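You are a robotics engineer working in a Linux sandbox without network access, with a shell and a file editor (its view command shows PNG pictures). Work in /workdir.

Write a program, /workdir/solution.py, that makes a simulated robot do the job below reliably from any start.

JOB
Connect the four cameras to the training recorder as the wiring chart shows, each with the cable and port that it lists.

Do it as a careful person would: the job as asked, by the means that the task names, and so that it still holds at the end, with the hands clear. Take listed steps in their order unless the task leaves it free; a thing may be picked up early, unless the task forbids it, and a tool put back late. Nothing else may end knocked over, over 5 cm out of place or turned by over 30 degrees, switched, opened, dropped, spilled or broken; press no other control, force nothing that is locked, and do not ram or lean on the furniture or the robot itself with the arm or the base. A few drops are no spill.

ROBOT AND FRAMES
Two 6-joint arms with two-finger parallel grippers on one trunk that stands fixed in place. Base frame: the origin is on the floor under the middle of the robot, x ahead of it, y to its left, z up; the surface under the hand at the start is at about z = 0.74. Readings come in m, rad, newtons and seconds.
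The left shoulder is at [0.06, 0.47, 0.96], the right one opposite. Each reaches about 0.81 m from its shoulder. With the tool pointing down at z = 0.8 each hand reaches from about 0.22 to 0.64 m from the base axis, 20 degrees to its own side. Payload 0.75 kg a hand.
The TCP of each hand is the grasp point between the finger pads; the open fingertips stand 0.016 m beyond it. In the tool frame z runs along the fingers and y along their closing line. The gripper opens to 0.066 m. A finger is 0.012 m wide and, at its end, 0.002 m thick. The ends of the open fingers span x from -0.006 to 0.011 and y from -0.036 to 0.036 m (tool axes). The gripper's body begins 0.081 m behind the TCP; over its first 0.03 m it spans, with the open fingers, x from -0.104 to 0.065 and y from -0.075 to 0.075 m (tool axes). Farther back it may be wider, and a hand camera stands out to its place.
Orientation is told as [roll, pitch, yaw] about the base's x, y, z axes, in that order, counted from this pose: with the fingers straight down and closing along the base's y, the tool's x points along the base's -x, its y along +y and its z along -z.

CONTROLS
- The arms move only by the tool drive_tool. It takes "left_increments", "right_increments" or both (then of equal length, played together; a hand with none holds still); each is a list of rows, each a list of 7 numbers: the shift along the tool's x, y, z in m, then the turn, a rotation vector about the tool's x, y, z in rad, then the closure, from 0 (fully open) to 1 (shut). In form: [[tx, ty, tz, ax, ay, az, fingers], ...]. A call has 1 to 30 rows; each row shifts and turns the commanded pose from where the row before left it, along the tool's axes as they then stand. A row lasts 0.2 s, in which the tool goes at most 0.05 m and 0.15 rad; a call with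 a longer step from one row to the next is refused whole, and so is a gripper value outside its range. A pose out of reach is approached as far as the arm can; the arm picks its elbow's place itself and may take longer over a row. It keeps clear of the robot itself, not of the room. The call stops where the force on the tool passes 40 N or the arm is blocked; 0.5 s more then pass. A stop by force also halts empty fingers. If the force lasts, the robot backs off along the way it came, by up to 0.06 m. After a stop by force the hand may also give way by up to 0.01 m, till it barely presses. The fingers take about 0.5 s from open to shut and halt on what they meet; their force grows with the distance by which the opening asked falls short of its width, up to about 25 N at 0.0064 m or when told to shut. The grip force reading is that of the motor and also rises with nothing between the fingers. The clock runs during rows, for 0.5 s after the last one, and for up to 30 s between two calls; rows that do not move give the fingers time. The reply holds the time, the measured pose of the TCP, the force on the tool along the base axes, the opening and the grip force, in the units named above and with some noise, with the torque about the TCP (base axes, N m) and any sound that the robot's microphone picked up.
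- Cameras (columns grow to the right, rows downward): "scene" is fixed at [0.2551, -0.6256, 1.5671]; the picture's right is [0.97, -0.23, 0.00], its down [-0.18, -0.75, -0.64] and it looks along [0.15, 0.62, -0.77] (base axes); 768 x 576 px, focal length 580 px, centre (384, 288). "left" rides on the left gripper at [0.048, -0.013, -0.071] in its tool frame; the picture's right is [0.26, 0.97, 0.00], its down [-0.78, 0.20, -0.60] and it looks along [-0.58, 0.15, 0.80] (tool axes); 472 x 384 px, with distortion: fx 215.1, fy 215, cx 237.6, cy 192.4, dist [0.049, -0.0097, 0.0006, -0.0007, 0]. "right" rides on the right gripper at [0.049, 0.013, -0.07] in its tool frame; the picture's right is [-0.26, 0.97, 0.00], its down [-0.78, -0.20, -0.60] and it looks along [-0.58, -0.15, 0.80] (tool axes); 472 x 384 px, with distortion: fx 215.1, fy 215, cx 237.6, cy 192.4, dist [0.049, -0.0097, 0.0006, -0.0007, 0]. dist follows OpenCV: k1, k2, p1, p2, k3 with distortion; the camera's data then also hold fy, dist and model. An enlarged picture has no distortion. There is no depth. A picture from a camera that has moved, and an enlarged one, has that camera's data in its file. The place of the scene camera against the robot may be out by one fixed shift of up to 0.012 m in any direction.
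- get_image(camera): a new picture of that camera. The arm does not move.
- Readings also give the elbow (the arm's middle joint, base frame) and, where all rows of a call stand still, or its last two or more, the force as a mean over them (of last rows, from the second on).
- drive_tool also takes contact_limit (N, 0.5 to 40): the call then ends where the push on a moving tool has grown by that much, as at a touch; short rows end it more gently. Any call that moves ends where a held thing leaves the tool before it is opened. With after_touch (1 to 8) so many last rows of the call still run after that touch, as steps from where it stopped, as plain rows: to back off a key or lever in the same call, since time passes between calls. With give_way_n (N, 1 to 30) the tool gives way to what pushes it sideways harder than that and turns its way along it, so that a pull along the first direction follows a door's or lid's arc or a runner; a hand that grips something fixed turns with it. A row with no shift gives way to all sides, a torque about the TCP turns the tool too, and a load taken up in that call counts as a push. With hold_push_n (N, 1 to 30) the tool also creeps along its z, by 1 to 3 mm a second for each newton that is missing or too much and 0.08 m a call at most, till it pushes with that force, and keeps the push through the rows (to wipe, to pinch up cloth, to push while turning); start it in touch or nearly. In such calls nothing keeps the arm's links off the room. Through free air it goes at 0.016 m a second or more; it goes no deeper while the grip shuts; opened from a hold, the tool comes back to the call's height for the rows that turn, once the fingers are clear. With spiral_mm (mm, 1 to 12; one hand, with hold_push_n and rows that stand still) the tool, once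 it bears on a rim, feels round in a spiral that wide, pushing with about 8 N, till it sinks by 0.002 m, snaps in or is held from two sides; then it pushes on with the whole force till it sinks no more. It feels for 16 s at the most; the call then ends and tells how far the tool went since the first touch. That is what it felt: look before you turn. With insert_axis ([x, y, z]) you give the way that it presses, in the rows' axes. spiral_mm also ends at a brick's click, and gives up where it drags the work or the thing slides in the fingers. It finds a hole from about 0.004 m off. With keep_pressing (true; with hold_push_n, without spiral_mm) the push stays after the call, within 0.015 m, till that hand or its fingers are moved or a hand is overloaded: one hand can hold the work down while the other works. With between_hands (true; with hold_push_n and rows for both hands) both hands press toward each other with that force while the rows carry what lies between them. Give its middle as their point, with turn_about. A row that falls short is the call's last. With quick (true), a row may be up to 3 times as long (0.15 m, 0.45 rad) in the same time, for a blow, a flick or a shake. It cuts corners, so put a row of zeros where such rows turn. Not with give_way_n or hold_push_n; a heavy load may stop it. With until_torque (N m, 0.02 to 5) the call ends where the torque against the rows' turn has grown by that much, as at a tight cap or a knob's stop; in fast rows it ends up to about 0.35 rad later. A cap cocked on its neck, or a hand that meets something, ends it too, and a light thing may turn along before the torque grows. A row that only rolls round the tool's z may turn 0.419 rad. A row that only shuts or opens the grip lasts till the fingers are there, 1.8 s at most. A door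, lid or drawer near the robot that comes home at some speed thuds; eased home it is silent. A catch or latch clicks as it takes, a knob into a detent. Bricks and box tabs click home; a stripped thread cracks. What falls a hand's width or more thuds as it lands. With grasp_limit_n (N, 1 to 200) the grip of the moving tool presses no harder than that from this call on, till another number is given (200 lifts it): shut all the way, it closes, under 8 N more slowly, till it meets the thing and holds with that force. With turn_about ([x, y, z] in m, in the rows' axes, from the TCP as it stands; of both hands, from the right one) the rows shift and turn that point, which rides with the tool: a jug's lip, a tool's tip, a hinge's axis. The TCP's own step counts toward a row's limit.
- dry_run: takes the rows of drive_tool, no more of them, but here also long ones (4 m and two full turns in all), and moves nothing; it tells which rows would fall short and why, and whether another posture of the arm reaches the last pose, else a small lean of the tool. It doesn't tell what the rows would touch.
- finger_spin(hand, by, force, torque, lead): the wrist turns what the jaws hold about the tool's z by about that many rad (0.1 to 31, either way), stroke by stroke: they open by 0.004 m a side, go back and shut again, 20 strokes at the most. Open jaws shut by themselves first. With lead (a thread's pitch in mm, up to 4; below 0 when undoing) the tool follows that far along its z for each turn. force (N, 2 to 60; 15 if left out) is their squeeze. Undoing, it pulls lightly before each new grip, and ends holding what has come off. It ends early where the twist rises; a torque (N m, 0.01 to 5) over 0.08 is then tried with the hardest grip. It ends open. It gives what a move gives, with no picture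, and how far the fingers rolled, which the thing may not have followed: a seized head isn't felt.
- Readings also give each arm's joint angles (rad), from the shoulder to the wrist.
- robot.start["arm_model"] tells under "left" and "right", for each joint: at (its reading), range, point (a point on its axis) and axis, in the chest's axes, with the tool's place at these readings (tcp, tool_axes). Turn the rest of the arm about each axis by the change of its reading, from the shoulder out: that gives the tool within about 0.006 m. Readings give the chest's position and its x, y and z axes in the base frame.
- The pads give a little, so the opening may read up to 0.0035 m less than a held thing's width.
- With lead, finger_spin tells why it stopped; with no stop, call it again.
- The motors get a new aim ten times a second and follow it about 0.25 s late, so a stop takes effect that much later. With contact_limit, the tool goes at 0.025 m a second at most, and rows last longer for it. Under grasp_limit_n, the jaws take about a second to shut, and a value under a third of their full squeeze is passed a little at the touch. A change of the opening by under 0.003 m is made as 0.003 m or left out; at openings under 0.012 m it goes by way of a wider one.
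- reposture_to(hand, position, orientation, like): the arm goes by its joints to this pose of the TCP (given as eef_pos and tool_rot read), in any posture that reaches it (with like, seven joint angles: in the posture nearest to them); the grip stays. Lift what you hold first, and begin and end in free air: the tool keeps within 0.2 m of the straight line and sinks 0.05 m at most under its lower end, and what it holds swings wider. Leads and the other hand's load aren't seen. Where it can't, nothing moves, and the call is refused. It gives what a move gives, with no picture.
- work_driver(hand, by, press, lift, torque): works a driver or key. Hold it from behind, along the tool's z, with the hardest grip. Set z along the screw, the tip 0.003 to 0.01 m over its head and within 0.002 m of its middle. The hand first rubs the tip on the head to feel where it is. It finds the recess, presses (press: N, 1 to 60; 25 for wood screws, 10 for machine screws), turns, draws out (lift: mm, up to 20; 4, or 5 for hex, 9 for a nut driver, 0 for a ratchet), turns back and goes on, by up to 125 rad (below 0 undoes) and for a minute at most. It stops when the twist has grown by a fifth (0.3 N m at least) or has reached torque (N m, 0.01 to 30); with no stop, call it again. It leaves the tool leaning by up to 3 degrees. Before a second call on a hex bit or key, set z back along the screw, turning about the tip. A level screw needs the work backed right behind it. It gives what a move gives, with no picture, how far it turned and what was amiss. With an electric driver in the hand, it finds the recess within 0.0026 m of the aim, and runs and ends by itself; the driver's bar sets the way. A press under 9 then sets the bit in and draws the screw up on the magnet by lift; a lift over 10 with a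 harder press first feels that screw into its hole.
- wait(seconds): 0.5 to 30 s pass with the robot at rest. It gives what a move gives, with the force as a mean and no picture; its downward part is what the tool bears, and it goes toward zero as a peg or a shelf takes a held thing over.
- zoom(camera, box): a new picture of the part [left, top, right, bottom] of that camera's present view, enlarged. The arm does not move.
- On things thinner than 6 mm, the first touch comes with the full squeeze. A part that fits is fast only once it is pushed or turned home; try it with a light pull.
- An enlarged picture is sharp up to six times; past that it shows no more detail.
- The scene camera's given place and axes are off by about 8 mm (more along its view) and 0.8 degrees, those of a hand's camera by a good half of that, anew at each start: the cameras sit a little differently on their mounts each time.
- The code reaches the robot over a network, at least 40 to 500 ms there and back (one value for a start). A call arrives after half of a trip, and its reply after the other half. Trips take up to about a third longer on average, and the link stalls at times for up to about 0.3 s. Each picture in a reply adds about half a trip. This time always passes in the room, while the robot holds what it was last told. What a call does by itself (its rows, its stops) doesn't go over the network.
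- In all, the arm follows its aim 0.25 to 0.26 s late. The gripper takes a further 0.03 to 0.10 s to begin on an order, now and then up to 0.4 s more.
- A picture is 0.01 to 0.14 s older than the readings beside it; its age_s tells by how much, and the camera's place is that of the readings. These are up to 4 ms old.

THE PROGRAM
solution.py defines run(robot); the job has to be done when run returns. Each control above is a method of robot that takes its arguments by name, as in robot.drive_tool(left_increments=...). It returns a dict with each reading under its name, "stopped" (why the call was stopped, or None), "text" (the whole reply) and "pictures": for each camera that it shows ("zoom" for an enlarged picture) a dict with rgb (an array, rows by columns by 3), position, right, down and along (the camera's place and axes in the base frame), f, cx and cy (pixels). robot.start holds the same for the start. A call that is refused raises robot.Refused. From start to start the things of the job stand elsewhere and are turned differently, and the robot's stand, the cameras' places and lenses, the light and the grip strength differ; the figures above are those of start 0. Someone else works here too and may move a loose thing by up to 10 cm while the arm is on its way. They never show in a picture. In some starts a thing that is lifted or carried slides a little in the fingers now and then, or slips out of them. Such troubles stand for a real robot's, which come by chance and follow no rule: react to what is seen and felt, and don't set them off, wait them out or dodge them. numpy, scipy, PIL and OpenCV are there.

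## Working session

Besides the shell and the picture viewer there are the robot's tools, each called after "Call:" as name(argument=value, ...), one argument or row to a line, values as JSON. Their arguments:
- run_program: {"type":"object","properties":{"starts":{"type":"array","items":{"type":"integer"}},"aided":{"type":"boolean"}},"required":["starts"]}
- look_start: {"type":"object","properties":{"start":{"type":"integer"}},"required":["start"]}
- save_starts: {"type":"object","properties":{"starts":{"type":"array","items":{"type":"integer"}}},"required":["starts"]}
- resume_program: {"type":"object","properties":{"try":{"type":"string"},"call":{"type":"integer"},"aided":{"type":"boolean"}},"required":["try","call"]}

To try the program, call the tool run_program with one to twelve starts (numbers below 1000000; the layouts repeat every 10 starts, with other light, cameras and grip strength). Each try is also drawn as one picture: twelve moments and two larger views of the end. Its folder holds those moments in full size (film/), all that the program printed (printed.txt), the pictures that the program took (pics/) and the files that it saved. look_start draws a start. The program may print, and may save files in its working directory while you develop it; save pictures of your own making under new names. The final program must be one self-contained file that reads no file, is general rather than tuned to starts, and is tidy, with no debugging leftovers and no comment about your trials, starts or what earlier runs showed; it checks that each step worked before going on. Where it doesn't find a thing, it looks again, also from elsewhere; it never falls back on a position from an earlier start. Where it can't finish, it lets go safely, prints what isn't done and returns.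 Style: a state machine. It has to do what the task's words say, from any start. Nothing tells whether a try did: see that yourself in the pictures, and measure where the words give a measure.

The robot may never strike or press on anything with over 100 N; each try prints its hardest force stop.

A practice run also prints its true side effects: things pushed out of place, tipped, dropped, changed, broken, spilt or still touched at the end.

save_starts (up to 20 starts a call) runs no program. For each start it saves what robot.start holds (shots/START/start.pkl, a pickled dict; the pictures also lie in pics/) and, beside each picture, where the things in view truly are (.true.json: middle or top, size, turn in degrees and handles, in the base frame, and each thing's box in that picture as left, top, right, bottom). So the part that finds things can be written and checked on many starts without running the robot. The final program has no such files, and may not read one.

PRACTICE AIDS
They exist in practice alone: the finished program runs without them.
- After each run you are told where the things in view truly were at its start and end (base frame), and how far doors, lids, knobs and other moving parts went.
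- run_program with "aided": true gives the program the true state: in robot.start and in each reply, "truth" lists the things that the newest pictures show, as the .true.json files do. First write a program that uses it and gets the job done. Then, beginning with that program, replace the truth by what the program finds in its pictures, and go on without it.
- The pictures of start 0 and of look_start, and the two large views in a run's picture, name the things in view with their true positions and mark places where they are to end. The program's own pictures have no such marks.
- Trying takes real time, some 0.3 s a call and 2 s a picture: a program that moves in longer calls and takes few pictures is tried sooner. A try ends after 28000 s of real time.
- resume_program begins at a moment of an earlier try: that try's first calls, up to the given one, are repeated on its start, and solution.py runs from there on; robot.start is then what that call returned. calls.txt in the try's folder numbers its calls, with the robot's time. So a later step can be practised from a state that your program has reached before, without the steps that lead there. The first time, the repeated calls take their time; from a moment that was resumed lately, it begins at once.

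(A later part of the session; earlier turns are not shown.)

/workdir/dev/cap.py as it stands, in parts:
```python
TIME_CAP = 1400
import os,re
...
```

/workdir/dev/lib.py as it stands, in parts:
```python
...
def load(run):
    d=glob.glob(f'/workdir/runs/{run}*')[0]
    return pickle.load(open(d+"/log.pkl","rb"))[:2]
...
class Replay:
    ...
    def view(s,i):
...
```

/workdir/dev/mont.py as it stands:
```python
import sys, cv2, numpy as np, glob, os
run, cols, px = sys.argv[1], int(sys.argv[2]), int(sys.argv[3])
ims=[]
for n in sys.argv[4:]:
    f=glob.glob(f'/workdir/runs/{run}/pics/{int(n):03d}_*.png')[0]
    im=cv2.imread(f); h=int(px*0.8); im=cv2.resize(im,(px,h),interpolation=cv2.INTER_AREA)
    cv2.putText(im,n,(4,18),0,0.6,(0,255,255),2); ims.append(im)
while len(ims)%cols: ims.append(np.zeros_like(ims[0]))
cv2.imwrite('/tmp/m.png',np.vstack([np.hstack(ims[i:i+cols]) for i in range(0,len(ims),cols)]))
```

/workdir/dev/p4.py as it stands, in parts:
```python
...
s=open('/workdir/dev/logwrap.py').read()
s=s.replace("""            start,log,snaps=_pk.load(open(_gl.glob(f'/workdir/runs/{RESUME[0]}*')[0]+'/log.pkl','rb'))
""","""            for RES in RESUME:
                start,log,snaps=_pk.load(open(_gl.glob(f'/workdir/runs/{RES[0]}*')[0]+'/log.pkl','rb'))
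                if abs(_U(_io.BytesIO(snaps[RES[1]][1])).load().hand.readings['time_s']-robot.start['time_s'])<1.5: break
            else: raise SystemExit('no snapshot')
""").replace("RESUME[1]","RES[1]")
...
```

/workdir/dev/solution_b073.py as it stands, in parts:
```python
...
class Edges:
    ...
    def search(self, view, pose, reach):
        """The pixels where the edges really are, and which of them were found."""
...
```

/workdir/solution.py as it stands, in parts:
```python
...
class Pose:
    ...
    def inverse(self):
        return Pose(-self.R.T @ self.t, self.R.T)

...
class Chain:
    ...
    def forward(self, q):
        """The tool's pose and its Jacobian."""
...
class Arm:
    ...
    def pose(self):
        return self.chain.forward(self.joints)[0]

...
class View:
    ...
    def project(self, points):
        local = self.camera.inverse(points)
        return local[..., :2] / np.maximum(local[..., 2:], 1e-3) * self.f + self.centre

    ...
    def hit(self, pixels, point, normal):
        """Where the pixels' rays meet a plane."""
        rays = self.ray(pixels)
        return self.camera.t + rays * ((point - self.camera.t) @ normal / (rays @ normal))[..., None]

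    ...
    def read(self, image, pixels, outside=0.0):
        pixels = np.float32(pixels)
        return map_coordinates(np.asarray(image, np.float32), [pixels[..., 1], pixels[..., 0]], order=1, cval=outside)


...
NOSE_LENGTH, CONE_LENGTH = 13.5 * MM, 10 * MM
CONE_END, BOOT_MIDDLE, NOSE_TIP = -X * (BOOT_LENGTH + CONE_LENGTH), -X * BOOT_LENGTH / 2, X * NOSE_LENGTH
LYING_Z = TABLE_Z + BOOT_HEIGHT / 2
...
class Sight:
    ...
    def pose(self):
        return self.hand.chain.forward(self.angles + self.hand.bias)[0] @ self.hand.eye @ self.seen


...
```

```bash
cd /workdir && cat > dev/depthstat.py <<'E'
import glob,re,sys,numpy as np
rows=[]
for f in sorted(glob.glob(f'runs/{sys.argv[1]}*/dbg.txt')):
    looks=[];pick=None;n_enter=0
    for l in open(f,errors='ignore'):
        m=re.search(r"## pick the (\w+) cable's (camera|recorder port) (left|right) \((\d+)",l)
        if m: pick=m.groups(); 
        if '-- align' in l: looks=[]
        m=re.search(r"\] socket ([\d.]+) (\d+) ([\d.]+) \[(.*?)\] ypr .* tip \[(.*?)\]",l)
        if m: looks.append([int(m[2]),np.array(m[4].split(),float),None])
        m=re.search(r"reconciled \d+ rms [\d.]+ last \[(.*?)\]",l)
        if m and looks: looks[-1][2]=np.array(m[1].split(),float)
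        m=re.search(r"## (home|not home) .*?\[(.*?)\](?: face (.*))?",l)
        if m and len(looks)==2 and all(k[2] is not None for k in looks):
            rows.append((f[5:17],pick,m[1]=='home',np.array(m[2].split(),float),float(m[3] or 0),looks)); looks=[]
print(len(rows),'not home',sum(not r[2] for r in rows))
for kind in ('camera','recorder port'):
  for side in ('left','right'):
    R=[r for r in rows if r[1][1]==kind and r[1][2]==side and r[2]]
    home=np.array([r[3] for r in R]); m1=np.array([r[5][0][2][:3] for r in R]); m2=np.array([r[5][1][2][:3] for r in R])
    print(kind,side,len(R),'miss1',m1.mean(0).round(1),m1.std(0).round(1),'miss2',m2.mean(0).round(1),m2.std(0).round(1))
    print('   home',home.mean(0).round(1),home.std(0).round(2),'vs reconciled',(home+m2).mean(0).round(1),(home+m2).std(0).round(2),
          'vs first',(home+m2-m1).mean(0).round(1),(home+m2-m1).std(0).round(2),'slope',np.polyfit(m2[:,0],home[:,0],1).round(2), 'z~dx',np.polyfit(m2[:,0],home[:,2],1).round(2),'y~dx',np.polyfit(m2[:,0],home[:,1],1).round(2))
print('big misses')
for r in rows:
    if abs(r[5][1][2][0])>2.2 or abs(r[5][0][2][0])>2.2 or not r[2]: print(r[0],r[1],r[2],r[3],r[4],[(k[0],k[2][:3].tolist()) for k in r[5]])
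E
python3 dev/depthstat.py '0[67]' | cut -c1-220 | head -70
```

```text
666 not home 42
camera left 159 miss1 [-0.2  0.1 -0.6] [0.3 0.2 0.4] miss2 [-0.2  0.1 -0.4] [0.2 0.1 0.3]
   home [13.9  0.  -0.1] [0.51 0.38 0.35] vs reconciled [13.7  0.1 -0.4] [0.52 0.39 0.5 ] vs first [13.9  0.1  0.2] [0.53 0.45 0.35] slope [-0.31 13.82] z~dx [ 0.36 -0.01] y~dx [-0.43 -0.03]
camera right 157 miss1 [-0.2 -0.  -0.6] [0.2 0.1 0.7] miss2 [-0.2 -0.1 -0.3] [0.2 0.1 0.6]
   home [14.1 -0.2  0. ] [0.54 0.47 0.5 ] vs reconciled [13.9 -0.3 -0.3] [0.53 0.54 0.75] vs first [14.1 -0.3  0.3] [0.56 0.53 0.55] slope [-0.65 13.99] z~dx [0.19 0.08] y~dx [ 0.72 -0.07]
recorder port left 218 miss1 [ 0.5 -0.  -0.6] [0.5 0.2 0.3] miss2 [ 0.5  0.  -0.4] [0.7 0.2 0.3]
   home [13.8 -0.2  0.1] [1.2  0.53 0.56] vs reconciled [14.3 -0.2 -0.3] [0.74 0.49 0.52] vs first [13.9 -0.2  0.3] [0.97 0.55 0.51] slope [-1.32 14.51] z~dx [ 0.37 -0.05] y~dx [-0.47  0.02]
recorder port right 90 miss1 [ 0.6  0.1 -0.7] [0.5 0.2 0.4] miss2 [ 0.5 -0.  -0.4] [0.4 0.1 0.3]
   home [14.4  0.   0.3] [0.74 0.41 0.48] vs reconciled [14.8 -0.  -0.2] [0.66 0.41 0.53] vs first [14.2 -0.1  0.5] [0.88 0.48 0.52] slope [-0.77 14.72] z~dx [0.18 0.18] y~dx [ 0.42 -0.19]
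big misses
060_start201 ('purple', 'recorder port', 'right', '40') False [ 1.   9.5 17. ] 0.0 [(121, [0.7, 0.3, -1.3]), (93, [0.1, 0.1, -0.7])]
060_start204 ('orange', 'recorder port', 'left', '25') False [  0.1 -12.2  14.2] 0.0 [(132, [0.5, -0.2, -0.5]), (126, [0.2, -0.2, -0.3])]
060_start204 ('green', 'recorder port', 'left', '8') False [ 6.7  0.4 -1.1] 0.0 [(159, [0.4, 0.0, -0.2]), (159, [0.1, 0.1, -0.0])]
060_start206 ('red', 'recorder port', 'left', '40') False [ 0.8 -6.9  9. ] 0.0 [(89, [0.1, 0.1, -0.5]), (91, [0.7, 0.2, -0.5])]
060_start206 ('red', 'recorder port', 'left', '40') False [ 1.3 -5.5 13.4] 0.0 [(90, [-0.1, -0.1, -0.2]), (96, [0.1, -0.1, -0.1])]
060_start208 ('red', 'recorder port', 'left', '25') False [ 1.4 -8.6  4.4] 0.0 [(152, [0.3, -0.3, -0.6]), (131, [0.1, -0.3, -0.4])]
060_start209 ('green', 'recorder port', 'left', '17') False [ 1.9 -5.5  7.6] 0.0 [(156, [0.4, -0.1, -0.7]), (124, [0.3, 0.1, -0.7])]
060_start209 ('purple', 'recorder port', 'left', '25') False [  1.2 -15.1   5.2] 0.0 [(150, [0.5, 0.0, -0.3]), (96, [0.7, 0.1, -0.4])]
061_start224 ('green', 'recorder port', 'left', '25') False [ 1.8 -0.6 -0.5] 0.0 [(158, [0.3, -0.0, -0.4]), (137, [0.1, -0.1, -0.3])]
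061_start239 ('green', 'recorder port', 'left', '32') False [ 4.  -2.4  1.3] 0.0 [(60, [0.4, -0.2, -1.0]), (63, [4.1, 0.4, -1.0])]
061_start239 ('green', 'recorder port', 'left', '32') False [ 0.2 -2.6  1.6] 0.0 [(63, [0.2, -0.3, -0.5]), (63, [3.9, 0.4, -0.8])]
061_start239 ('green', 'recorder port', 'left', '32') True [13.4 -1.6  1. ] -0.5 [(48, [2.6, 0.1, -0.6]), (61, [0.2, -0.3, -0.3])]
065_start243 ('green', 'recorder port', 'left', '32') False [  0.8 -13.4  12.6] 0.0 [(157, [0.3, 0.1, -0.3]), (118, [0.2, -0.1, -0.0])]
065_start253 ('green', 'recorder port', 'left', '25') False [ 1.  -5.8  1.2] 0.0 [(147, [0.3, 0.1, -0.2]), (137, [0.2, 0.0, 0.1])]
065_start253 ('green', 'recorder port', 'left', '25') False [ 0.5 -2.2  1.1] 0.0 [(150, [0.1, 0.0, -0.3]), (109, [0.3, -0.1, -0.2])]
065_start254 ('green', 'recorder port', 'left', '25') False [ 0.5 -9.7  2.2] 0.0 [(124, [0.5, -0.0, -0.5]), (109, [0.2, -0.1, -0.3])]
065_start254 ('orange', 'recorder port', 'left', '32') True [10.1 -1.1  0.5] -1.5 [(92, [0.9, -0.1, -0.4]), (65, [3.4, 0.3, -1.1])]
065_start254 ('red', 'recorder port', 'left', '21') False [-0.2 -3.8  3.2] 0.0 [(129, [0.3, -0.1, -0.2]), (102, [0.2, -0.3, -0.1])]
065_start254 ('purple', 'recorder port', 'left', '21') False [-0.5 -6.8  3. ] 0.0 [(126, [0.3, -0.0, -0.2]), (118, [0.2, 0.0, -0.0])]
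065_start259 ('green', 'recorder port', 'left', '32') False [ 1.1 -5.4  5. ] 0.0 [(121, [0.7, -0.2, -1.2]), (111, [0.2, -0.2, -0.7])]
065_start264 ('purple', 'camera', 'right', '25') False [ 2.6  3.5 -1.6] 0.0 [(54, [0.1, -0.1, 0.3]), (34, [-1.6, 0.0, 1.3])]
065_start269 ('purple', 'recorder port', 'left', '25') False [ 1.4 -8.4  2.8] 0.0 [(123, [1.0, -0.1, -1.1]), (114, [0.6, 0.1, -0.5])]
066_start301 ('red', 'recorder port', 'left', '40') True [12.6 -1.4  0.7] -1.4 [(57, [0.7, -0.0, -1.2]), (62, [2.7, 0.5, -0.9])]
066_start302 ('purple', 'recorder port', 'right', '40') True [14.4 -0.3  0. ] 1.1 [(54, [3.4, -0.0, -1.3]), (83, [0.1, 0.1, -0.2])]
066_start307 ('red', 'recorder port', 'left', '40') True [11.3 -1.7  0.6] -1.5 [(58, [0.7, 0.2, -0.8]), (60, [2.5, 0.5, -1.4])]
066_start307 ('orange', 'recorder port', 'left', '32') True [10.  -2.1  1.3] 0.1 [(65, [0.3, 0.0, -0.8]), (62, [3.2, 0.2, -1.3])]
066_start308 ('orange', 'camera', 'right', '25') False [ 0.8  4.8 -0.3] 0.0 [(51, [-0.1, 0.2, -0.7]), (61, [-0.1, 0.0, -0.5])]
067_start305 ('red', 'recorder port', 'left', '40') True [10.4 -1.4  1.9] -0.0 [(100, [1.2, 0.1, -1.1]), (63, [2.5, 0.3, -1.4])]
067_start314 ('green', 'recorder port', 'left', '25') False [ 1.1 -5.9  1. ] 0.0 [(128, [0.3, 0.0, -0.6]), (116, [0.4, -0.0, -0.3])]
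067_start314 ('red', 'recorder port', 'left', '21') False [ 0.6 -5.9  3.4] 0.0 [(121, [0.0, -0.3, -0.3]), (137, [0.0, -0.1, 0.0])]
067_start321 ('red', 'recorder port', 'left', '25') False [ 3.7 -0.  -0.1] 0.0 [(110, [0.3, -0.1, -0.9]), (83, [0.6, -0.1, -0.5])]
067_start321 ('red', 'recorder port', 'left', '25') False [ 0.8 -6.   4.6] 0.0 [(123, [0.1, -0.1, -0.3]), (88, [-0.0, -0.1, -0.6])]
067_start331 ('orange', 'recorder port', 'right', '25') False [ 0.5  7.3 11.3] 0.0 [(135, [0.7, 0.2, -1.1]), (96, [0.5, -0.1, -0.9])]
068_start305 ('red', 'recorder port', 'left', '40') True [10.8 -1.4  1.2] -1.5 [(70, [3.0, 0.2, -1.5]), (68, [1.1, 0.3, -1.5])]
068_start317 ('purple', 'recorder port', 'right', '40') True [11.2  0.9  1.2] 0.1 [(62, [0.7, -0.0, -1.5]), (64, [3.3, -0.6, -1.5])]
068_start349 ('red', 'recorder port', 'left', '32') True [ 9.3 -1.4  1.9] -0.8 [(91, [0.9, -0.1, -0.8]), (65, [2.9, 0.1, -1.3])]
068_start363 ('green', 'recorder port', 'left', '25') False [ 1.5 -5.   0. ] 0.0 [(154, [0.2, -0.0, -0.3]), (123, [0.4, 0.1, -0.2])]
068_start363 ('green', 'recorder port', 'left', '25') False [ 0.8 -4.6  1.9] 0.0 [(156, [0.1, 0.1, -0.1]), (118, [0.4, 0.1, -0.1])]
068_start371 ('red', 'recorder port', 'left', '32') False [26.2  4.  27.5] 0.0 [(122, [0.7, 0.1, -1.2]), (109, [0.2, -0.1, -0.7])]
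068_start373 ('red', 'recorder port', 'left', '32') False [ 5.2 -1.2  0.3] 0.0 [(112, [0.9, 0.1, -1.0]), (77, [1.3, 0.3, -0.8])]
072_start412 ('purple', 'recorder port', 'right', '40') False [ 2.  11.4 17.4] 0.0 [(114, [0.2, 0.1, -0.6]), (97, [0.1, 0.1, -0.4])]
072_start412 ('red', 'recorder port', 'left', '40') False [ 0.7 -2.4 10.4] 0.0 [(128, [0.4, -0.3, -0.9]), (92, [0.4, -0.0, -0.3])]
072_start412 ('red', 'recorder port', 'left', '40') False [ 0.6  3.4 -1.5] 0.0 [(119, [0.1, -0.1, -0.5]), (91, [0.2, 0.0, -0.4])]
072_start413 ('red', 'recorder port', 'left', '32') False [10.5 -2.4  2.5] 0.0 [(115, [0.3, 0.0, -0.4]), (80, [0.3, 0.0, -0.3])]
072_start413 ('red', 'recorder port', 'left', '32') False [ 0.7 -3.   4.9] 0.0 [(72, [-0.2, 0.1, -0.4]), (66, [-0.3, -0.1, 0.0])]
072_start417 ('red', 'recorder port', 'left', '40') True [11.2 -1.6  0.9] -1.3 [(122, [0.4, 0.2, -0.7]), (64, [2.8, 0.5, -1.0])]
072_start418 ('orange', 'recorder port', 'right', '25') False [1.3 6.2 2.2] 0.0 [(119, [0.6, 0.3, -0.5]), (108, [0.2, 0.1, 0.0])]
072_start421 ('red', 'recorder port', 'left', '40') True [10.6 -1.4  0.7] -1.5 [(67, [2.6, 0.2, -0.9]), (68, [2.4, 0.1, -1.0])]
072_start423 ('red', 'recorder port', 'left', '40') True [ 9.7 -1.6  1. ] -1.5 [(59, [0.7, 0.2, -0.8]), (60, [3.9, 0.6, -1.1])]
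072_start423 ('green', 'recorder port', 'left', '25') False [-0.6 -7.   2.8] 0.0 [(94, [1.0, 0.1, -0.5]), (79, [0.5, -0.1, -0.5])]
072_start433 ('green', 'recorder port', 'left', '25') False [ 0.7 -5.9  1.7] 0.0 [(130, [0.4, -0.0, -0.5]), (137, [0.0, 0.0, -0.1])]
072_start433 ('purple', 'recorder port', 'left', '21') False [-0.  -7.7  5.5] 0.0 [(147, [0.1, -0.2, -0.3]), (94, [0.9, 0.0, -0.1])]
072_start433 ('red', 'recorder port', 'left', '40') False [ 0.5 -7.1  3.4] 0.0 [(89, [0.0, -0.1, -0.4]), (66, [0.4, 0.1, -0.3])]
072_start441 ('purple', 'recorder port', 'left', '21') False [ 2.2 -5.3  3.9] 0.0 [(143, [0.5, -0.1, -0.8]), (122, [0.3, -0.0, -0.8])]
072_start443 ('red', 'recorder port', 'left', '40') False [  0.6 -10.3   4.8] 0.0 [(94, [0.6, 0.0, -0.7]), (88, [0.2, -0.2, -0.3])]
075_start406 ('red', 'recorder port', 'left', '40') True [ 9.3 -1.3  0.9] -1.5 [(75, [0.9, -0.1, -0.3]), (68, [4.0, 0.5, -0.7])]
075_start406 ('purple', 'recorder port', 'left', '32') True [ 9.4 -1.7  0.7] -1.3 [(86, [1.2, 0.1, -0.5]), (69, [3.9, 0.4, -1.0])]
```

View /workdir/runs/073_start409/film.png

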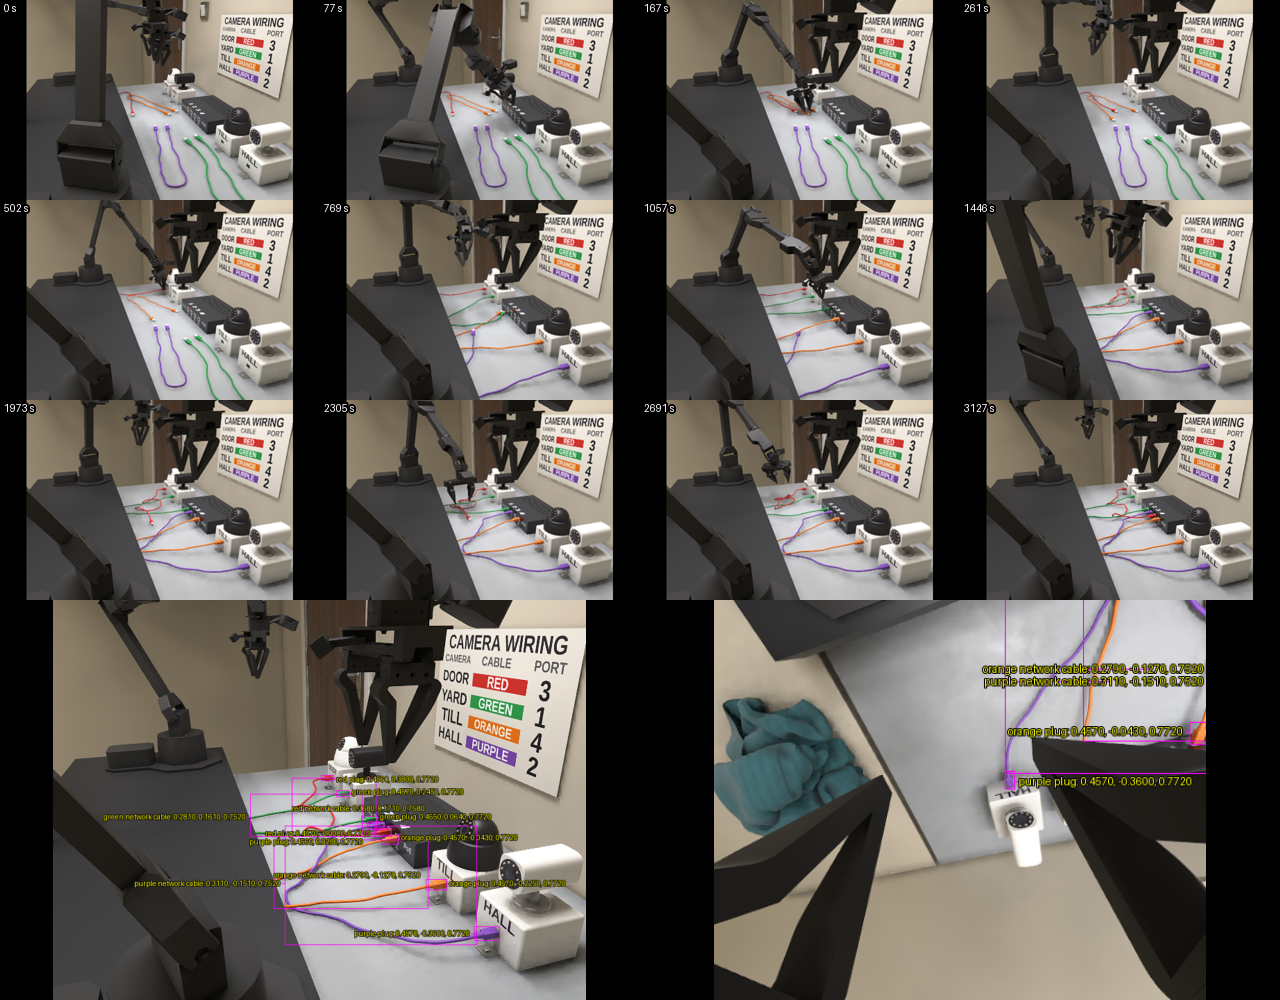

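```bash
cd /workdir && grep -h "heard\|snap" runs/072_start413/dbg.txt | head -3 | cut -c1-200; ls -d runs/*start146; grep -n "## home\|snap" runs/055_start146/dbg.txt | tail -5 | cut -c1-200; python3 - <<'E'
import glob,json
out=[]
for f in sorted(glob.glob('runs/073_start409/pics/*_zoom.json'),key=lambda s:int(s.split('/')[-1].split('_')[0])):
    j=json.load(open(f)); n=int(f.split('/')[-1].split('_')[0])
    if j['f']<300 and n>100: out.append(n)
print(len(out),out)
E
```

```text
[208]    [text] heard: snap
[251]    [text] heard: snap
[290]    [text] heard: snap
runs/050_start146
runs/051_start146
runs/052_start146
runs/053_start146
runs/054_start146
runs/056_start146
runs/057_start146
2 [2096, 2099]grep: runs/055_start146/dbg.txt: No such file or directory
```

```bash
cd /workdir && L=$(ls runs/073_start409/pics/*.png | sed 's/.*\///; s/_.*//' | sort -n | uniq | tail -9 | tr '\n' ' '); echo $L; python3 dev/mont.py 073_start409 3 520 $L; grep -n "## home\|snap" runs/054_start146/dbg.txt runs/053_start146/dbg.txt | tail -8 | cut -c1-200; grep -n "green cable's camera" runs/072_start431/dbg.txt | grep "shows\|home" | cut -c1-160
```

```text
2093 2096 2099 2103 2106 2109 2113 2116 2119
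386:[407] ## home the green cable's camera [14.  -0.2  0.1] face 0.4
388:[411] shows the green cable's camera 0.99 5828 92 1.0 [-0.  -0.  -0.6]
1293:[1653] shows the green cable's camera 0.99 5633 92 1.0 [-1.7 -0.9 -0.6]grep: runs/053_start146/dbg.txt: No such file or directory
```

View /tmp/m.png

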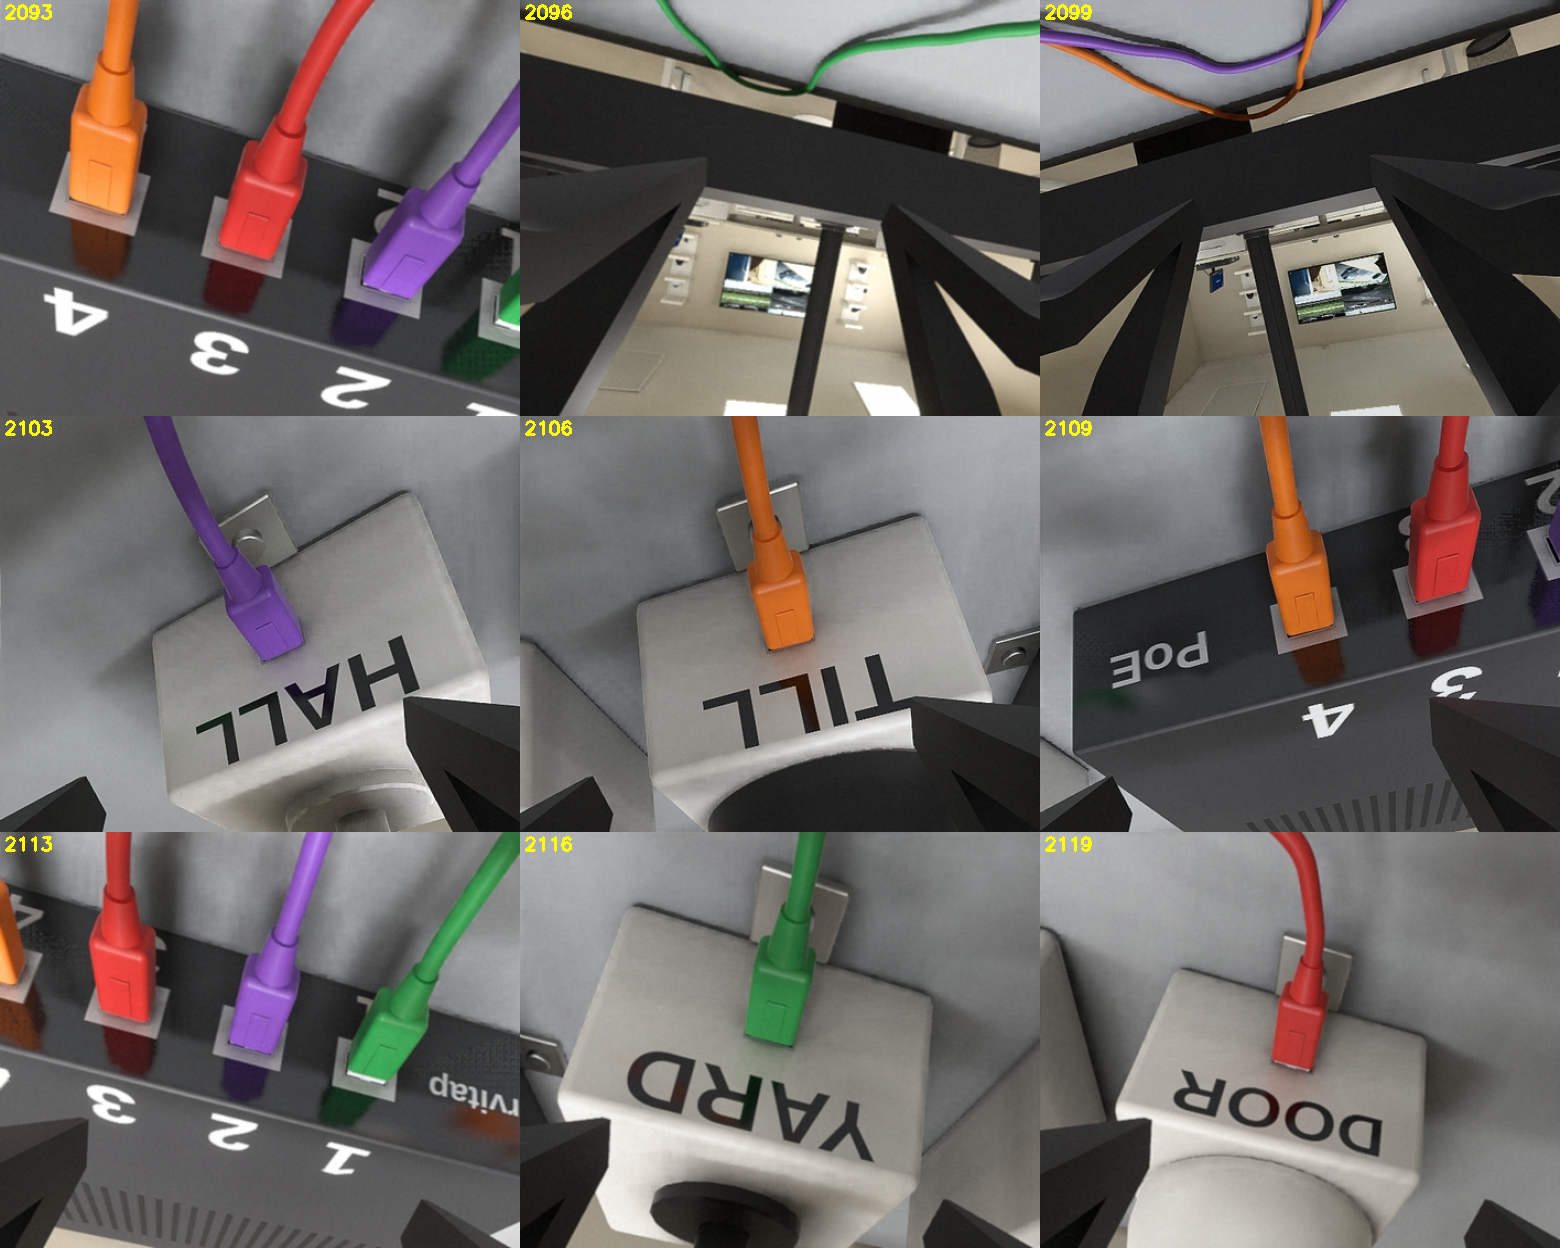

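```bash
cd /workdir && sed -n 240,262p runs/075_start406/dbg.txt | cut -c1-170; sed -n 105,118p src/60_job.py | grep '#D'; grep -n "## home\|heard\|shove\|pressed" runs/054_start146/dbg.txt | tail -12 | cut -c1-170
```

```text
[260] held 148 0.99 [ 0.9 -0.1  0.1] ypr [-0.1  0.1  0.7] w 0.0127
[260] -- carry t 427 cpu 40
[261] -- align t 432 cpu 40
[263] held 89 0.98 [ 0.7 -0.   0.2] ypr [0.5 0.1 0.6] w 0.0127
[263] socket 0.95 42 1.0 [518.2 237.5 771.6] ypr [-1.  0.  0.] tip [-26.4  -5.   -3. ]
[263] reconciled 47 rms 0.65 last [-0.2 -0.2 -0.3 -0.   0.   0. ] [ 1.3  0.3 -0.4 -1.1 -1.4  1.  -0.   0.4 -0. ]
[265] socket 0.96 49 1.0 [518.1 237.5 771.9] ypr [-0.9  0.  -0. ] tip [-10.7  -4.8  -3.4]
[265] reconciled 48 rms 0.64 last [-0.1 -0.2 -0.1 -0.   0.   0. ] [ 1.3  0.3 -0.4 -1.1 -1.4  0.9  0.   0.4 -0. ]
[265] -- enter t 435 cpu 41
[269] enter [-3.3 -0.2  4. ] [ 0.7 -0.5  3.1] [ 0.7 -0.5  3.2] [3.5 0.3 0.1]
[269] -- seat t 442 cpu 41
[270] shove 5 [ 7.1  0.3 -0.2] [-0.3  0.1  0.4] [-16.9, 6.3, 2.3]
[271] shove 6 [ 8.7  0.2 -0.2] [-0.1  0.4  0.5] [-23.6, 9.0, 5.7]
[272] shove 10 [10.4 -0.1 -0.2] [-0.   0.2  0.4] [-22.7, 6.4, 3.7]
[273]    [text] heard: snap
[273] shove 11 [14.2 -0.3 -0.3] [ 0.1 -0.   0.2] [-23.4, 8.1, 2.4]
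[276] pressed [14.4 -0.2 -0.4]
[277] -- release t 455 cpu 41
[277] ## home the green cable's camera [14.1 -0.1 -0.3] face 0.7
[280] -- verify t 461 cpu 41
[281] shows the green cable's camera 0.98 5453 68 0.82 [ 0.5 -0.1 -0.6]
[281] -- survey t 461 cpu 41
[283] survey left 0 0.11 [('orange', 0, 0.494, 0.101, 36), ('green', 0, 0.505, 0.083, 68), ('red', 0, 0.343, 0.243, -72), ('purple', 0.8, 0.302, -0.008, 68)]
            dbg('shove', way * force, np.round(self.tip, 1), np.round(self.target.step_to(self.hand.pose @ self.held)[3:] / DEG, 1), self.hand.readings[self.hand.side + '_ft_force'])  #D
```

```bash
cd /workdir && python3 - <<'E'
import glob,re,numpy as np
before=[];after=[];nosnap=[]
for f in sorted(glob.glob('runs/0[67]*/dbg.txt')):
    prev=None;snap=False;b=a=None
    for l in open(f,errors='ignore'):
        if '-- enter' in l: prev=None;snap=False;b=a=None
        if 'heard' in l and 'snap' in l and not snap: snap=True;b=prev
        m=re.search(r"shove (-?\d+) \[(.*?)\]",l)
        if m:
            prev=float(m[2].split()[0])
            if snap and a is None: a=prev
        m=re.search(r"## home (.*?)\[(.*?)\]",l)
        if m:
            h=float(m[2].split()[0])
            if snap and a is not None and b is not None: before.append(h-b);after.append(h-a)
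            if not snap: nosnap.append((f[5:17],m[1],h))
print(len(before),'short of home, last shove before snap',np.percentile(before,[0,1,5,25,50]).round(1),'first after',np.percentile(after,[50,75,95,99,100]).round(1))
print(len(nosnap),nosnap[:10])
E
python3 - <<'E'
import re,glob
n=0
for f in sorted(glob.glob('/workdir/runs/0[67]*/dbg.txt')):
    g={}
    for l in open(f,errors='ignore'):
        m=re.search(r"shows (.*?) ([\d.]+) (\d+) (\d+) ([\d.]+) \[(.*?)\]",l)
        if m and float(m[2])>0.6 and float(m[5])>0.7: g.setdefault(m[1],[]).append(float(m[6].split()[0]))
    for k,v in g.items():
        n+=1
        if len(v)>1 and v[0]-v[-1]>1.3: print(f[14:26],k,v)
print(n)
E
```

```text
624 short of home, last shove before snap [1.5 1.9 2.1 2.8 4. ] first after [0.2 0.9 1.8 2.  2.4]
0 []
065_start244 the orange cable's recorder port [1.1, -1.0]
068_start333 the purple cable's camera [-0.5, -2.3, -2.3]
072_start431 the green cable's camera [-0.0, -1.7]
075_start406 the purple cable's camera [-0.8, -2.7]
621
```

```bash
cd /workdir && grep -n "^class Fit" -A62 src/30_vision.py | cut -d- -f2- | cut -c1-160; grep -n "^def straight_edges" -A22 src/*.py | cut -d- -f3- | cut -c1-160; grep -n "^FRAME\|^HOLE\|^RIM\|HOLE, \|FRAME, " src/*.py | head; cat dev/build.sh; grep -n "def shot" -A22 src/0*.py dev/*.py | head -40 | cut -c1-170; ls runs/075_start406 | head -20 | tr '\n' ' '
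```

```text
113:class Fit:
    """A model's pose as fitted to a picture: how many edge points agree, and what share."""

    def __init__(self, pose, count=0, share=0.0):
        self.pose, self.count, self.share = pose, count, share


def fit_edges(view, model, pose, spread, reaches, prior=None):
    """Move the pose until the edges that model(view, pose) gives lie on the picture's.
    spread holds how far (m, rad; own axes) the truth is likely to be from the prior."""
    prior, stiffness, fit = prior or pose, np.diag(1 / np.square(spread)), Fit(pose)
    for reach in reaches:
        groups = [edges for edges in model(view, pose) if len(edges.points)]
        if not groups:
            return Fit(pose)
        targets, found = map(np.concatenate, zip(*(g.search(view, pose, reach) for g in groups)))
        points = np.concatenate([g.points for g in groups])[found]
        normals, targets = np.concatenate([g.normals for g in groups])[found], targets[found]
        if len(points) < 6:
            return Fit(pose)
        for width in (reach / 1.5, reach / 2.5, reach / 3, reach / 3):
            seen = view.camera.inverse @ pose
            local = seen(points)
            miss = ((targets - local[:, :2] / local[:, 2:] * view.f - view.centre) * normals).sum(1)
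            pull = np.c_[normals, -(normals * local[:, :2]).sum(1) / local[:, 2]] * view.f / local[:, 2:] @ seen.R
            J = np.c_[pull, np.cross(points, pull)]
            weights = 1 / (1 + (miss / width) ** 2) ** 2 / max(1.0, width) ** 2
            pose = pose.nudged(np.linalg.solve(J.T * weights @ J + stiffness,
                                               J.T * weights @ miss + stiffness @ pose.step_to(prior)))
        count = int((np.abs(miss) < 1.2).sum())
        fit = Fit(pose, count, count / len(found))
    return fit


src/30_vision.py:96:def straight_edges(view, pose, lines, hidden, spacing=4.0):
    """Points and picture normals along lines given as (start, end, outward direction)."""
    points, tangents, outward = [], [], []
    for start, end, out in lines:
        length = np.linalg.norm(np.diff(view.project(pose([start, end])), axis=0))
        for share in np.linspace(0.12, 0.88, int(np.clip(length / spacing, 3, 30))):
            points.append(start + (end - start) * share)
            tangents.append(unit(end - start))
            outward.append(out)
    points = np.array(points)
    pixels = view.project(pose(points))
    normals = unit(view.project(pose(points + np.array(tangents) * MM)) - pixels)[:, ::-1] * [-1, 1]
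    across = ((view.project(pose(points + np.array(outward) * MM)) - pixels) * normals).sum(1)
    seen = view.inside(pixels) & (view.read(hidden, pixels, 1) < 0.5)
    return points[seen], (normals * np.sign(across)[:, None])[seen], np.abs(across)[seen] / MM


class Fit:
    """A model's pose as fitted to a picture: how many edge points agree, and what share."""

    def __init__(self, pose, count=0, share=0.0):
        self.pose, self.count, self.share = pose, count, share

src/40_models.py:226:HOLE, RIM, FRAME = np.array([12.9, 9.05]) * MM, 0.84 * MM, np.array([19.7, 18.15]) * MM
src/40_models.py:242:            points, normals, _ = straight_edges(view, pose, rectangle(FRAME, -1), hidden)
#!/bin/bash
# usage: build.sh [extra-files...]   (RESUME="('022_start0',120)" in the environment to resume)
cd /workdir; cat src/[1-6]*.py dev/xcommon.py "$@" dev/logwrap.py > solution.py
[ -n "$RESUME" ] && echo "RESUME=$RESUME" >> solution.py
python3 -m py_compile solution.py
python3 dev/undef.py
dev/logwrap.py:28:def shot(view,name,*plugs,socket=None):
dev/logwrap.py-29-    _os.makedirs('v',exist_ok=True); overlay(view,f'v/{_n():04d}_{name}',plugs,socket)
dev/logwrap.py-30-def checkpoint(job,state):
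dev/logwrap.py-31-    dbg('--',state.__name__,'t',round(job.hand.readings['time_s']),'cpu',round(_tm.process_time()))
dev/logwrap.py-32-    if state.__name__ in('survey','inspect'):
dev/logwrap.py-33-        keep=job.views,job.pick; job.views,job.pick=[],None
dev/logwrap.py-34-        for h in job.hands: h.robot=None
dev/logwrap.py-35-        rd=job.hand.readings; rd.pop('pictures',None)
dev/logwrap.py-36-        _LOG.snaps[_n()]=(state.__name__,_flat(job))
dev/logwrap.py-37-        for h in job.hands: h.robot=_LOG
dev/logwrap.py-38-        job.views,job.pick=keep
dev/logwrap.py-39-class _P(_pk.Pickler):
dev/logwrap.py-40-    def persistent_id(s,o): return o.__name__ if isinstance(o,type) and o.__name__ in globals() and globals()[o.__name__] is o and o.__module__==Job.__m
dev/logwrap.py-41-    def reducer_override(s,o):
dev/logwrap.py-42-        if type(o).__module__==Job.__module__ and not isinstance(o,type): return (object.__new__,(type(o),),o.__dict__)
dev/logwrap.py-43-        return NotImplemented
dev/logwrap.py-44-class _U(_pk.Unpickler):
dev/logwrap.py-45-    def persistent_load(s,n): return globals()[n]
dev/logwrap.py-46-def _flat(o):
dev/logwrap.py-47-    b=_io.BytesIO(); _P(b).dump(o); return b.getvalue()
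dev/logwrap.py-48-_run=run
dev/logwrap.py-49-def run(robot):
dev/logwrap.py-50-    global _LOG
--
dev/solution_030.py:1656:def shot(view,name,*plugs,socket=None):
dev/solution_030.py-1657-    _os.makedirs('v',exist_ok=True); overlay(view,f'v/{_n():04d}_{name}',plugs,socket)
dev/solution_030.py-1658-def checkpoint(job,state):
dev/solution_030.py-1659-    dbg('--',state.__name__,'t',round(job.hand.readings['time_s']),'cpu',round(_tm.process_time()))
dev/solution_030.py-1660-    if state.__name__ in('survey','inspect'):
dev/solution_030.py-1661-        keep=job.views,job.pick; job.views,job.pick=[],None
dev/solution_030.py-1662-        for h in job.hands: h.robot=None
dev/solution_030.py-1663-        rd=job.hand.readings; rd.pop('pictures',None)
dev/solution_030.py-1664-        _LOG.snaps[_n()]=(state.__name__,_flat(job))
dev/solution_030.py-1665-        for h in job.hands: h.robot=_LOG
dev/solution_030.py-1666-        job.views,job.pick=keep
dev/solution_030.py-1667-class _P(_pk.Pickler):
dev/solution_030.py-1668-    def persistent_id(s,o): return o.__name__ if isinstance(o,type) and o.__name__ in globals() and globals()[o.__name__] is o and o.__module__==
dev/solution_030.py-1669-    def reducer_override(s,o):
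dev/solution_030.py-1670-        if type(o).__module__==Job.__module__ and not isinstance(o,type): return (object.__new__,(type(o),),o.__dict__)
dev/solution_030.py-1671-        return NotImplemented
calls.txt dbg.txt film film.png log.pkl pics printed.txt solution.py v grep: src/0*.py: No such file or directory
```

```bash
cd /workdir && sed -n 1,27p dev/logwrap.py | cut -c1-200; sed -n 48,90p dev/logwrap.py | cut -c1-200; ls dev/*.py | grep -v solution | xargs -n1 basename | tr '\n' ' '; ls runs/075_start406/v | grep align | tail -4
```

```text
# ---- development wrapper
import pickle as _pk, time as _tm, io as _io, glob as _gl, copy as _cp, os as _os
np.set_printoptions(precision=3,suppress=True,linewidth=250,legacy='1.25')
class _Log:
    def __init__(s,r): s.r=r; s.start=r.start; s.Refused=r.Refused; s.log=[]; s.base=0; s.snaps={}
    def __getattr__(s,n):
        if n.startswith('__'): raise AttributeError(n)
        f=getattr(s.r,n)
        def g(**k):
            try: o=f(**k)
            except s.Refused as e:
                dbg('REFUSED',n,e); raise
            q={a:b for a,b in o.items() if a not in('pictures','text')}
            q['pictures']={c:{**p,'rgb':cv2.imencode('.png',p['rgb'])[1].tobytes()} for c,p in o.get('pictures',{}).items()}
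            s.log.append((n,'',k,q))
            if o.get('stopped'): dbg('   [stopped]',o['stopped'][:150])
            for l in o.get('text','').split('\n'):
                if any(w in l for w in('sound','heard','click','thud','microphone','short','reach')) or (n=='drive_tool' and l.strip() and not l.startswith(('left','right','chest','time_s','stops so f
            return o
        return g
_LOG=None
def _n(): return _LOG.base+len(_LOG.log) if _LOG else 0
def dbg(*a):
    with open('dbg.txt','a') as f: print(f'[{_n()}]',*a,file=f)
def say(*a): dbg('##',*a)
_run=run
def run(robot):
    global _LOG
    _LOG=r=_Log(robot)
    try:
        if 'RESUME' in globals():
            for RES in RESUME:
                start,log,snaps=_pk.load(open(_gl.glob(f'/workdir/runs/{RES[0]}*')[0]+'/log.pkl','rb'))
                if abs(_U(_io.BytesIO(snaps[RES[1]][1])).load().hand.readings['time_s']-robot.start['time_s'])<1.5: break
            else: raise SystemExit('no snapshot')
            r.start=start; r.base=RES[1]; name,flat=snaps[RES[1]]
            job=Job(r); old=_U(_io.BytesIO(flat)).load(); job.__dict__.update(old.__dict__)
            for h in job.hands:
                h.robot=r
                if isinstance(h.offset,np.ndarray): h.offset=Pose(h.offset)
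            state=getattr(job,name)
            if 'resumed' in globals(): state=resumed(job) or None
            while state:
                checkpoint(job,state); state=state()
        else: _run(r)
    finally: _pk.dump((r.start,r.log,r.snaps),open('log.pkl','wb'))
a1.py a10.py a11.py a12.py a13.py a14.py a15.py a16.py a17.py a18.py a19.py a2.py a20.py a21.py a22.py a23.py a3.py a4.py a5.py a6.py a7.py a8.py a9.py b1.py b2.py b3.py b4.py b5.py b6.py ba.py ba2.py brief.py bylayout.py c1.py c10.py c11.py c2.py c3.py c4.py c5.py c6.py c7.py c8.py c9.py cap.py ch1.py ch2.py ch3.py cr.py cr2.py cr3.py depthstat.py doubts.py e1.py e10.py e11.py e12.py e13.py e14.py e15.py e16.py e17.py e18.py e19.py e2.py e20.py e3.py e4.py e5.py e6.py e7.py e7head.py e8.py e9.py ed.py explib.py expo.py g1.py he.py hk.py jd.py jl.py k1.py kin.py lib.py logwrap.py mont.py only.py order.py p1.py p2.py p3.py p4.py peek.py plot.py res.py rolls.py shorts.py shorts2.py starts.py story.py story0.py t1.py t2.py tidyx.py top.py tugs.py undef.py unused.py vis0.py x_drag.py x_lock.py xcommon.py xe.py 0418_align.jpg
0420_align.jpg
0489_align.jpg
0491_align.jpg
```

```bash
cd /workdir && cat > dev/replay_align.py <<'E'
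import sys,re,pickle,io,cv2,numpy as np,types,os
run=sys.argv[1]
src=open(f'/workdir/runs/{run}/solution.py').read()
g={'__name__':'solution'}; exec(compile(src,'solution','exec'),g)
g['dbg']=g['say']=g['shot']=lambda *a,**k:None
g['TIME_CAP']=1e9
start,log,snaps=pickle.load(open(f'/workdir/runs/{run}/log.pkl','rb'))
class Fake:
    def __init__(s,k): s.k=k; s.start=start; s.Refused=RuntimeError
    def __getattr__(s,n):
        def f(**kw):
            name,_,_,q=log[s.k]; s.k+=1
            assert name==n,(name,n,s.k)
            o=dict(q); o['text']=''; o['pictures']={c:{**p,'rgb':cv2.imdecode(np.frombuffer(p['rgb'],np.uint8),1)} for c,p in q['pictures'].items()}
            return o
        return f
Pose,MM,X=g['Pose'],g['MM'],g['X']
homes=[int(m[1]) for m in re.finditer(r"\[(\d+)\] ## home the \w+ cable's recorder",open(f'/workdir/runs/{run}/dbg.txt').read())]
out=[]
for h in homes:
    k=max(n for n in snaps if n<h); r=Fake(k)
    job=g['Job'](r); job.__dict__.update(g['_U'](io.BytesIO(snaps[k][1])).load().__dict__)
    for hand in job.hands: hand.robot=r
    looks=[]; fe=g['fit_edges']
    def spy(view,model,pose,spread,reaches,prior=None):
        fit=fe(view,model,pose,spread,reaches,prior)
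        if reaches==(6,4,3,2) and spread[0]==8*MM:
            face=job.pick.socket.pose; alts={'free':fit.pose}
            flat=lambda p: Pose(view.hit(view.project(p.t),face.t,face.R[:,0]),p.R)
            alts['slid']=flat(fit.pose)
            for s in (1.0,0.5,0.3,0.1):
                alts[f'prior{s}']=fe(view,model,flat(pose),[s*MM,8*MM,8*MM]+[0.015]*3,reaches).pose
            looks.append((fit.count,{n:view.camera.inverse@p for n,p in alts.items()},view.angles))
        return fit
    g['fit_edges']=spy
    state=getattr(job,snaps[k][0])
    try:
        while state.__name__!='release' and r.k<=h: state=state()
        tip=(job.hand.pose@job.held)(g['NOSE_TIP']); hand=job.hand
        for which,(count,alts,angles) in enumerate(looks[-2:]):
            cam=hand.chain.forward(angles+hand.bias)[0]@hand.eye
            out.append((run,hand.side,which,count,{n:Pose((cam@p).t,job.target.R).inverse(tip)/MM for n,p in alts.items()}))
    except Exception as e: print(run,h,'diverged',repr(e)[:80])
    g['fit_edges']=fe
pickle.dump(out,open(f'/tmp/al_{run}.pkl','wb'))
E
cd /tmp && time (for r in 075_start406 072_start417 072_start421 072_start423 072_start412 072_start413 072_start418 072_start419 072_start433 072_start441 072_start443 072_start453; do echo $r; done | OMP_NUM_THREADS=1 xargs -P2 -n1 python3 /workdir/dev/replay_align.py 2>&1 | tail -20)
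python3 - <<'E'
import pickle,glob,numpy as np
np.set_printoptions(precision=1,suppress=True,linewidth=200)
R=[r for f in glob.glob('/tmp/al_*.pkl') for r in pickle.load(open(f,'rb'))]
print(len(R))
for name,sel in (('well seen',lambda r:r[3]>=76),('partly',lambda r:r[3]<76)):
    S=[r for r in R if sel(r)]
    print(name,len(S))
    for n in S[0][4]:
        a=np.array([r[4][n]*[1,1 if r[1]=='left' else -1,1] for r in S]); print('  ',n.ljust(9),a.mean(0),np.round(a.std(0),2).tolist())
for r in R:
    if r[4]['free'][0]<12.3: print(r[:4],*[f'{n} {v}' for n,v in r[4].items()])
E
```

```text
96
well seen 83
   free      [14.  -0.1  0.2] [0.83, 0.43, 0.49]
   slid      [14.9  0.  -0.2] [0.7, 0.41, 0.46]
   prior1.0  [14.3 -0.   0.1] [0.66, 0.41, 0.46]
   prior0.5  [14.5 -0.  -0. ] [0.64, 0.41, 0.45]
   prior0.3  [14.7  0.  -0.1] [0.67, 0.41, 0.45]
   prior0.1  [14.8  0.  -0.1] [0.69, 0.41, 0.46]
partly 13
   free      [12.2 -0.8  0.5] [1.98, 0.76, 0.31]
   slid      [14.4 -0.4 -0.1] [0.8, 0.55, 0.32]
   prior1.0  [14.  -0.4  0.1] [0.92, 0.51, 0.23]
   prior0.5  [14.3 -0.3  0. ] [0.82, 0.48, 0.26]
   prior0.3  [14.4 -0.3 -0. ] [0.81, 0.47, 0.27]
   prior0.1  [14.4 -0.3 -0. ] [0.8, 0.47, 0.28]
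('072_start419', 'left', 0, 99) free [12.1 -0.8  1.2] slid [13.9 -0.5  0.5] prior1.0 [13.  -0.6  0.9] prior0.5 [13.5 -0.4  0.7] prior0.3 [13.7 -0.4  0.6] prior0.1 [13.9 -0.4  0.6]
('072_start419', 'left', 0, 97) free [12.3 -0.6  0.4] slid [14.1 -0.4 -0.1] prior1.0 [13.  -0.5  0.2] prior0.5 [13.7 -0.3  0. ] prior0.3 [13.9 -0.3 -0.1] prior0.1 [14.1 -0.2 -0.1]
('072_start419', 'left', 1, 79) free [11.1 -1.   0.8] slid [13.7 -0.5 -0.1] prior1.0 [12.8 -0.5  0.3] prior0.5 [13.5 -0.4  0.1] prior0.3 [13.6 -0.3  0. ] prior0.1 [13.7 -0.3 -0. ]
('072_start417', 'left', 1, 64) free [11.2 -1.6  0.9] slid [14.3 -1.2 -0.2] prior1.0 [13.7 -1.1  0.2] prior0.5 [14.1 -1.   0. ] prior0.3 [14.2 -1.   0. ] prior0.1 [14.3 -1.  -0. ]
('072_start421', 'left', 0, 67) free [11.5 -1.3  0.4] slid [14.7 -0.8 -0.5] prior1.0 [14.2 -0.7 -0.2] prior0.5 [14.5 -0.6 -0.3] prior0.3 [14.6 -0.6 -0.3] prior0.1 [14.7 -0.6 -0.3]
('072_start421', 'left', 1, 68) free [10.6 -1.4  0.7] slid [14.3 -0.7 -0.4] prior1.0 [13.6 -0.6 -0. ] prior0.5 [14.1 -0.5 -0.2] prior0.3 [14.2 -0.5 -0.2] prior0.1 [14.3 -0.5 -0.2]
('075_start406', 'left', 1, 68) free [ 9.3 -1.3  0.9] slid [13.7 -0.5 -0.2] prior1.0 [13.1 -0.4  0.2] prior0.5 [13.6 -0.3  0.1] prior0.3 [13.7 -0.3  0.1] prior0.1 [13.7 -0.3  0.1]
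('075_start406', 'left', 1, 69) free [ 9.4 -1.7  0.7] slid [13.8 -1.  -0.7] prior1.0 [12.9 -0.9 -0.2] prior0.5 [13.6 -0.7 -0.3] prior0.3 [13.7 -0.7 -0.4] prior0.1 [13.8 -0.7 -0.4]
('072_start423', 'left', 1, 60) free [ 9.7 -1.6  1. ] slid [13.9 -0.9  0. ] prior1.0 [13.4 -0.7  0.4] prior0.5 [13.8 -0.7  0.3] prior0.3 [13.9 -0.6  0.3] prior0.1 [13.9 -0.6  0.3]
('072_start423', 'left', 1, 78) free [12.  -0.3  0.9] slid [13.4 -0.   0.3] prior1.0 [12.9 -0.1  0.6] prior0.5 [13.2  0.   0.5] prior0.3 [13.4  0.1  0.4] prior0.1 [13.4  0.1  0.4]
real	1m39.502s
user	3m6.238s
sys	0m2.360s
```

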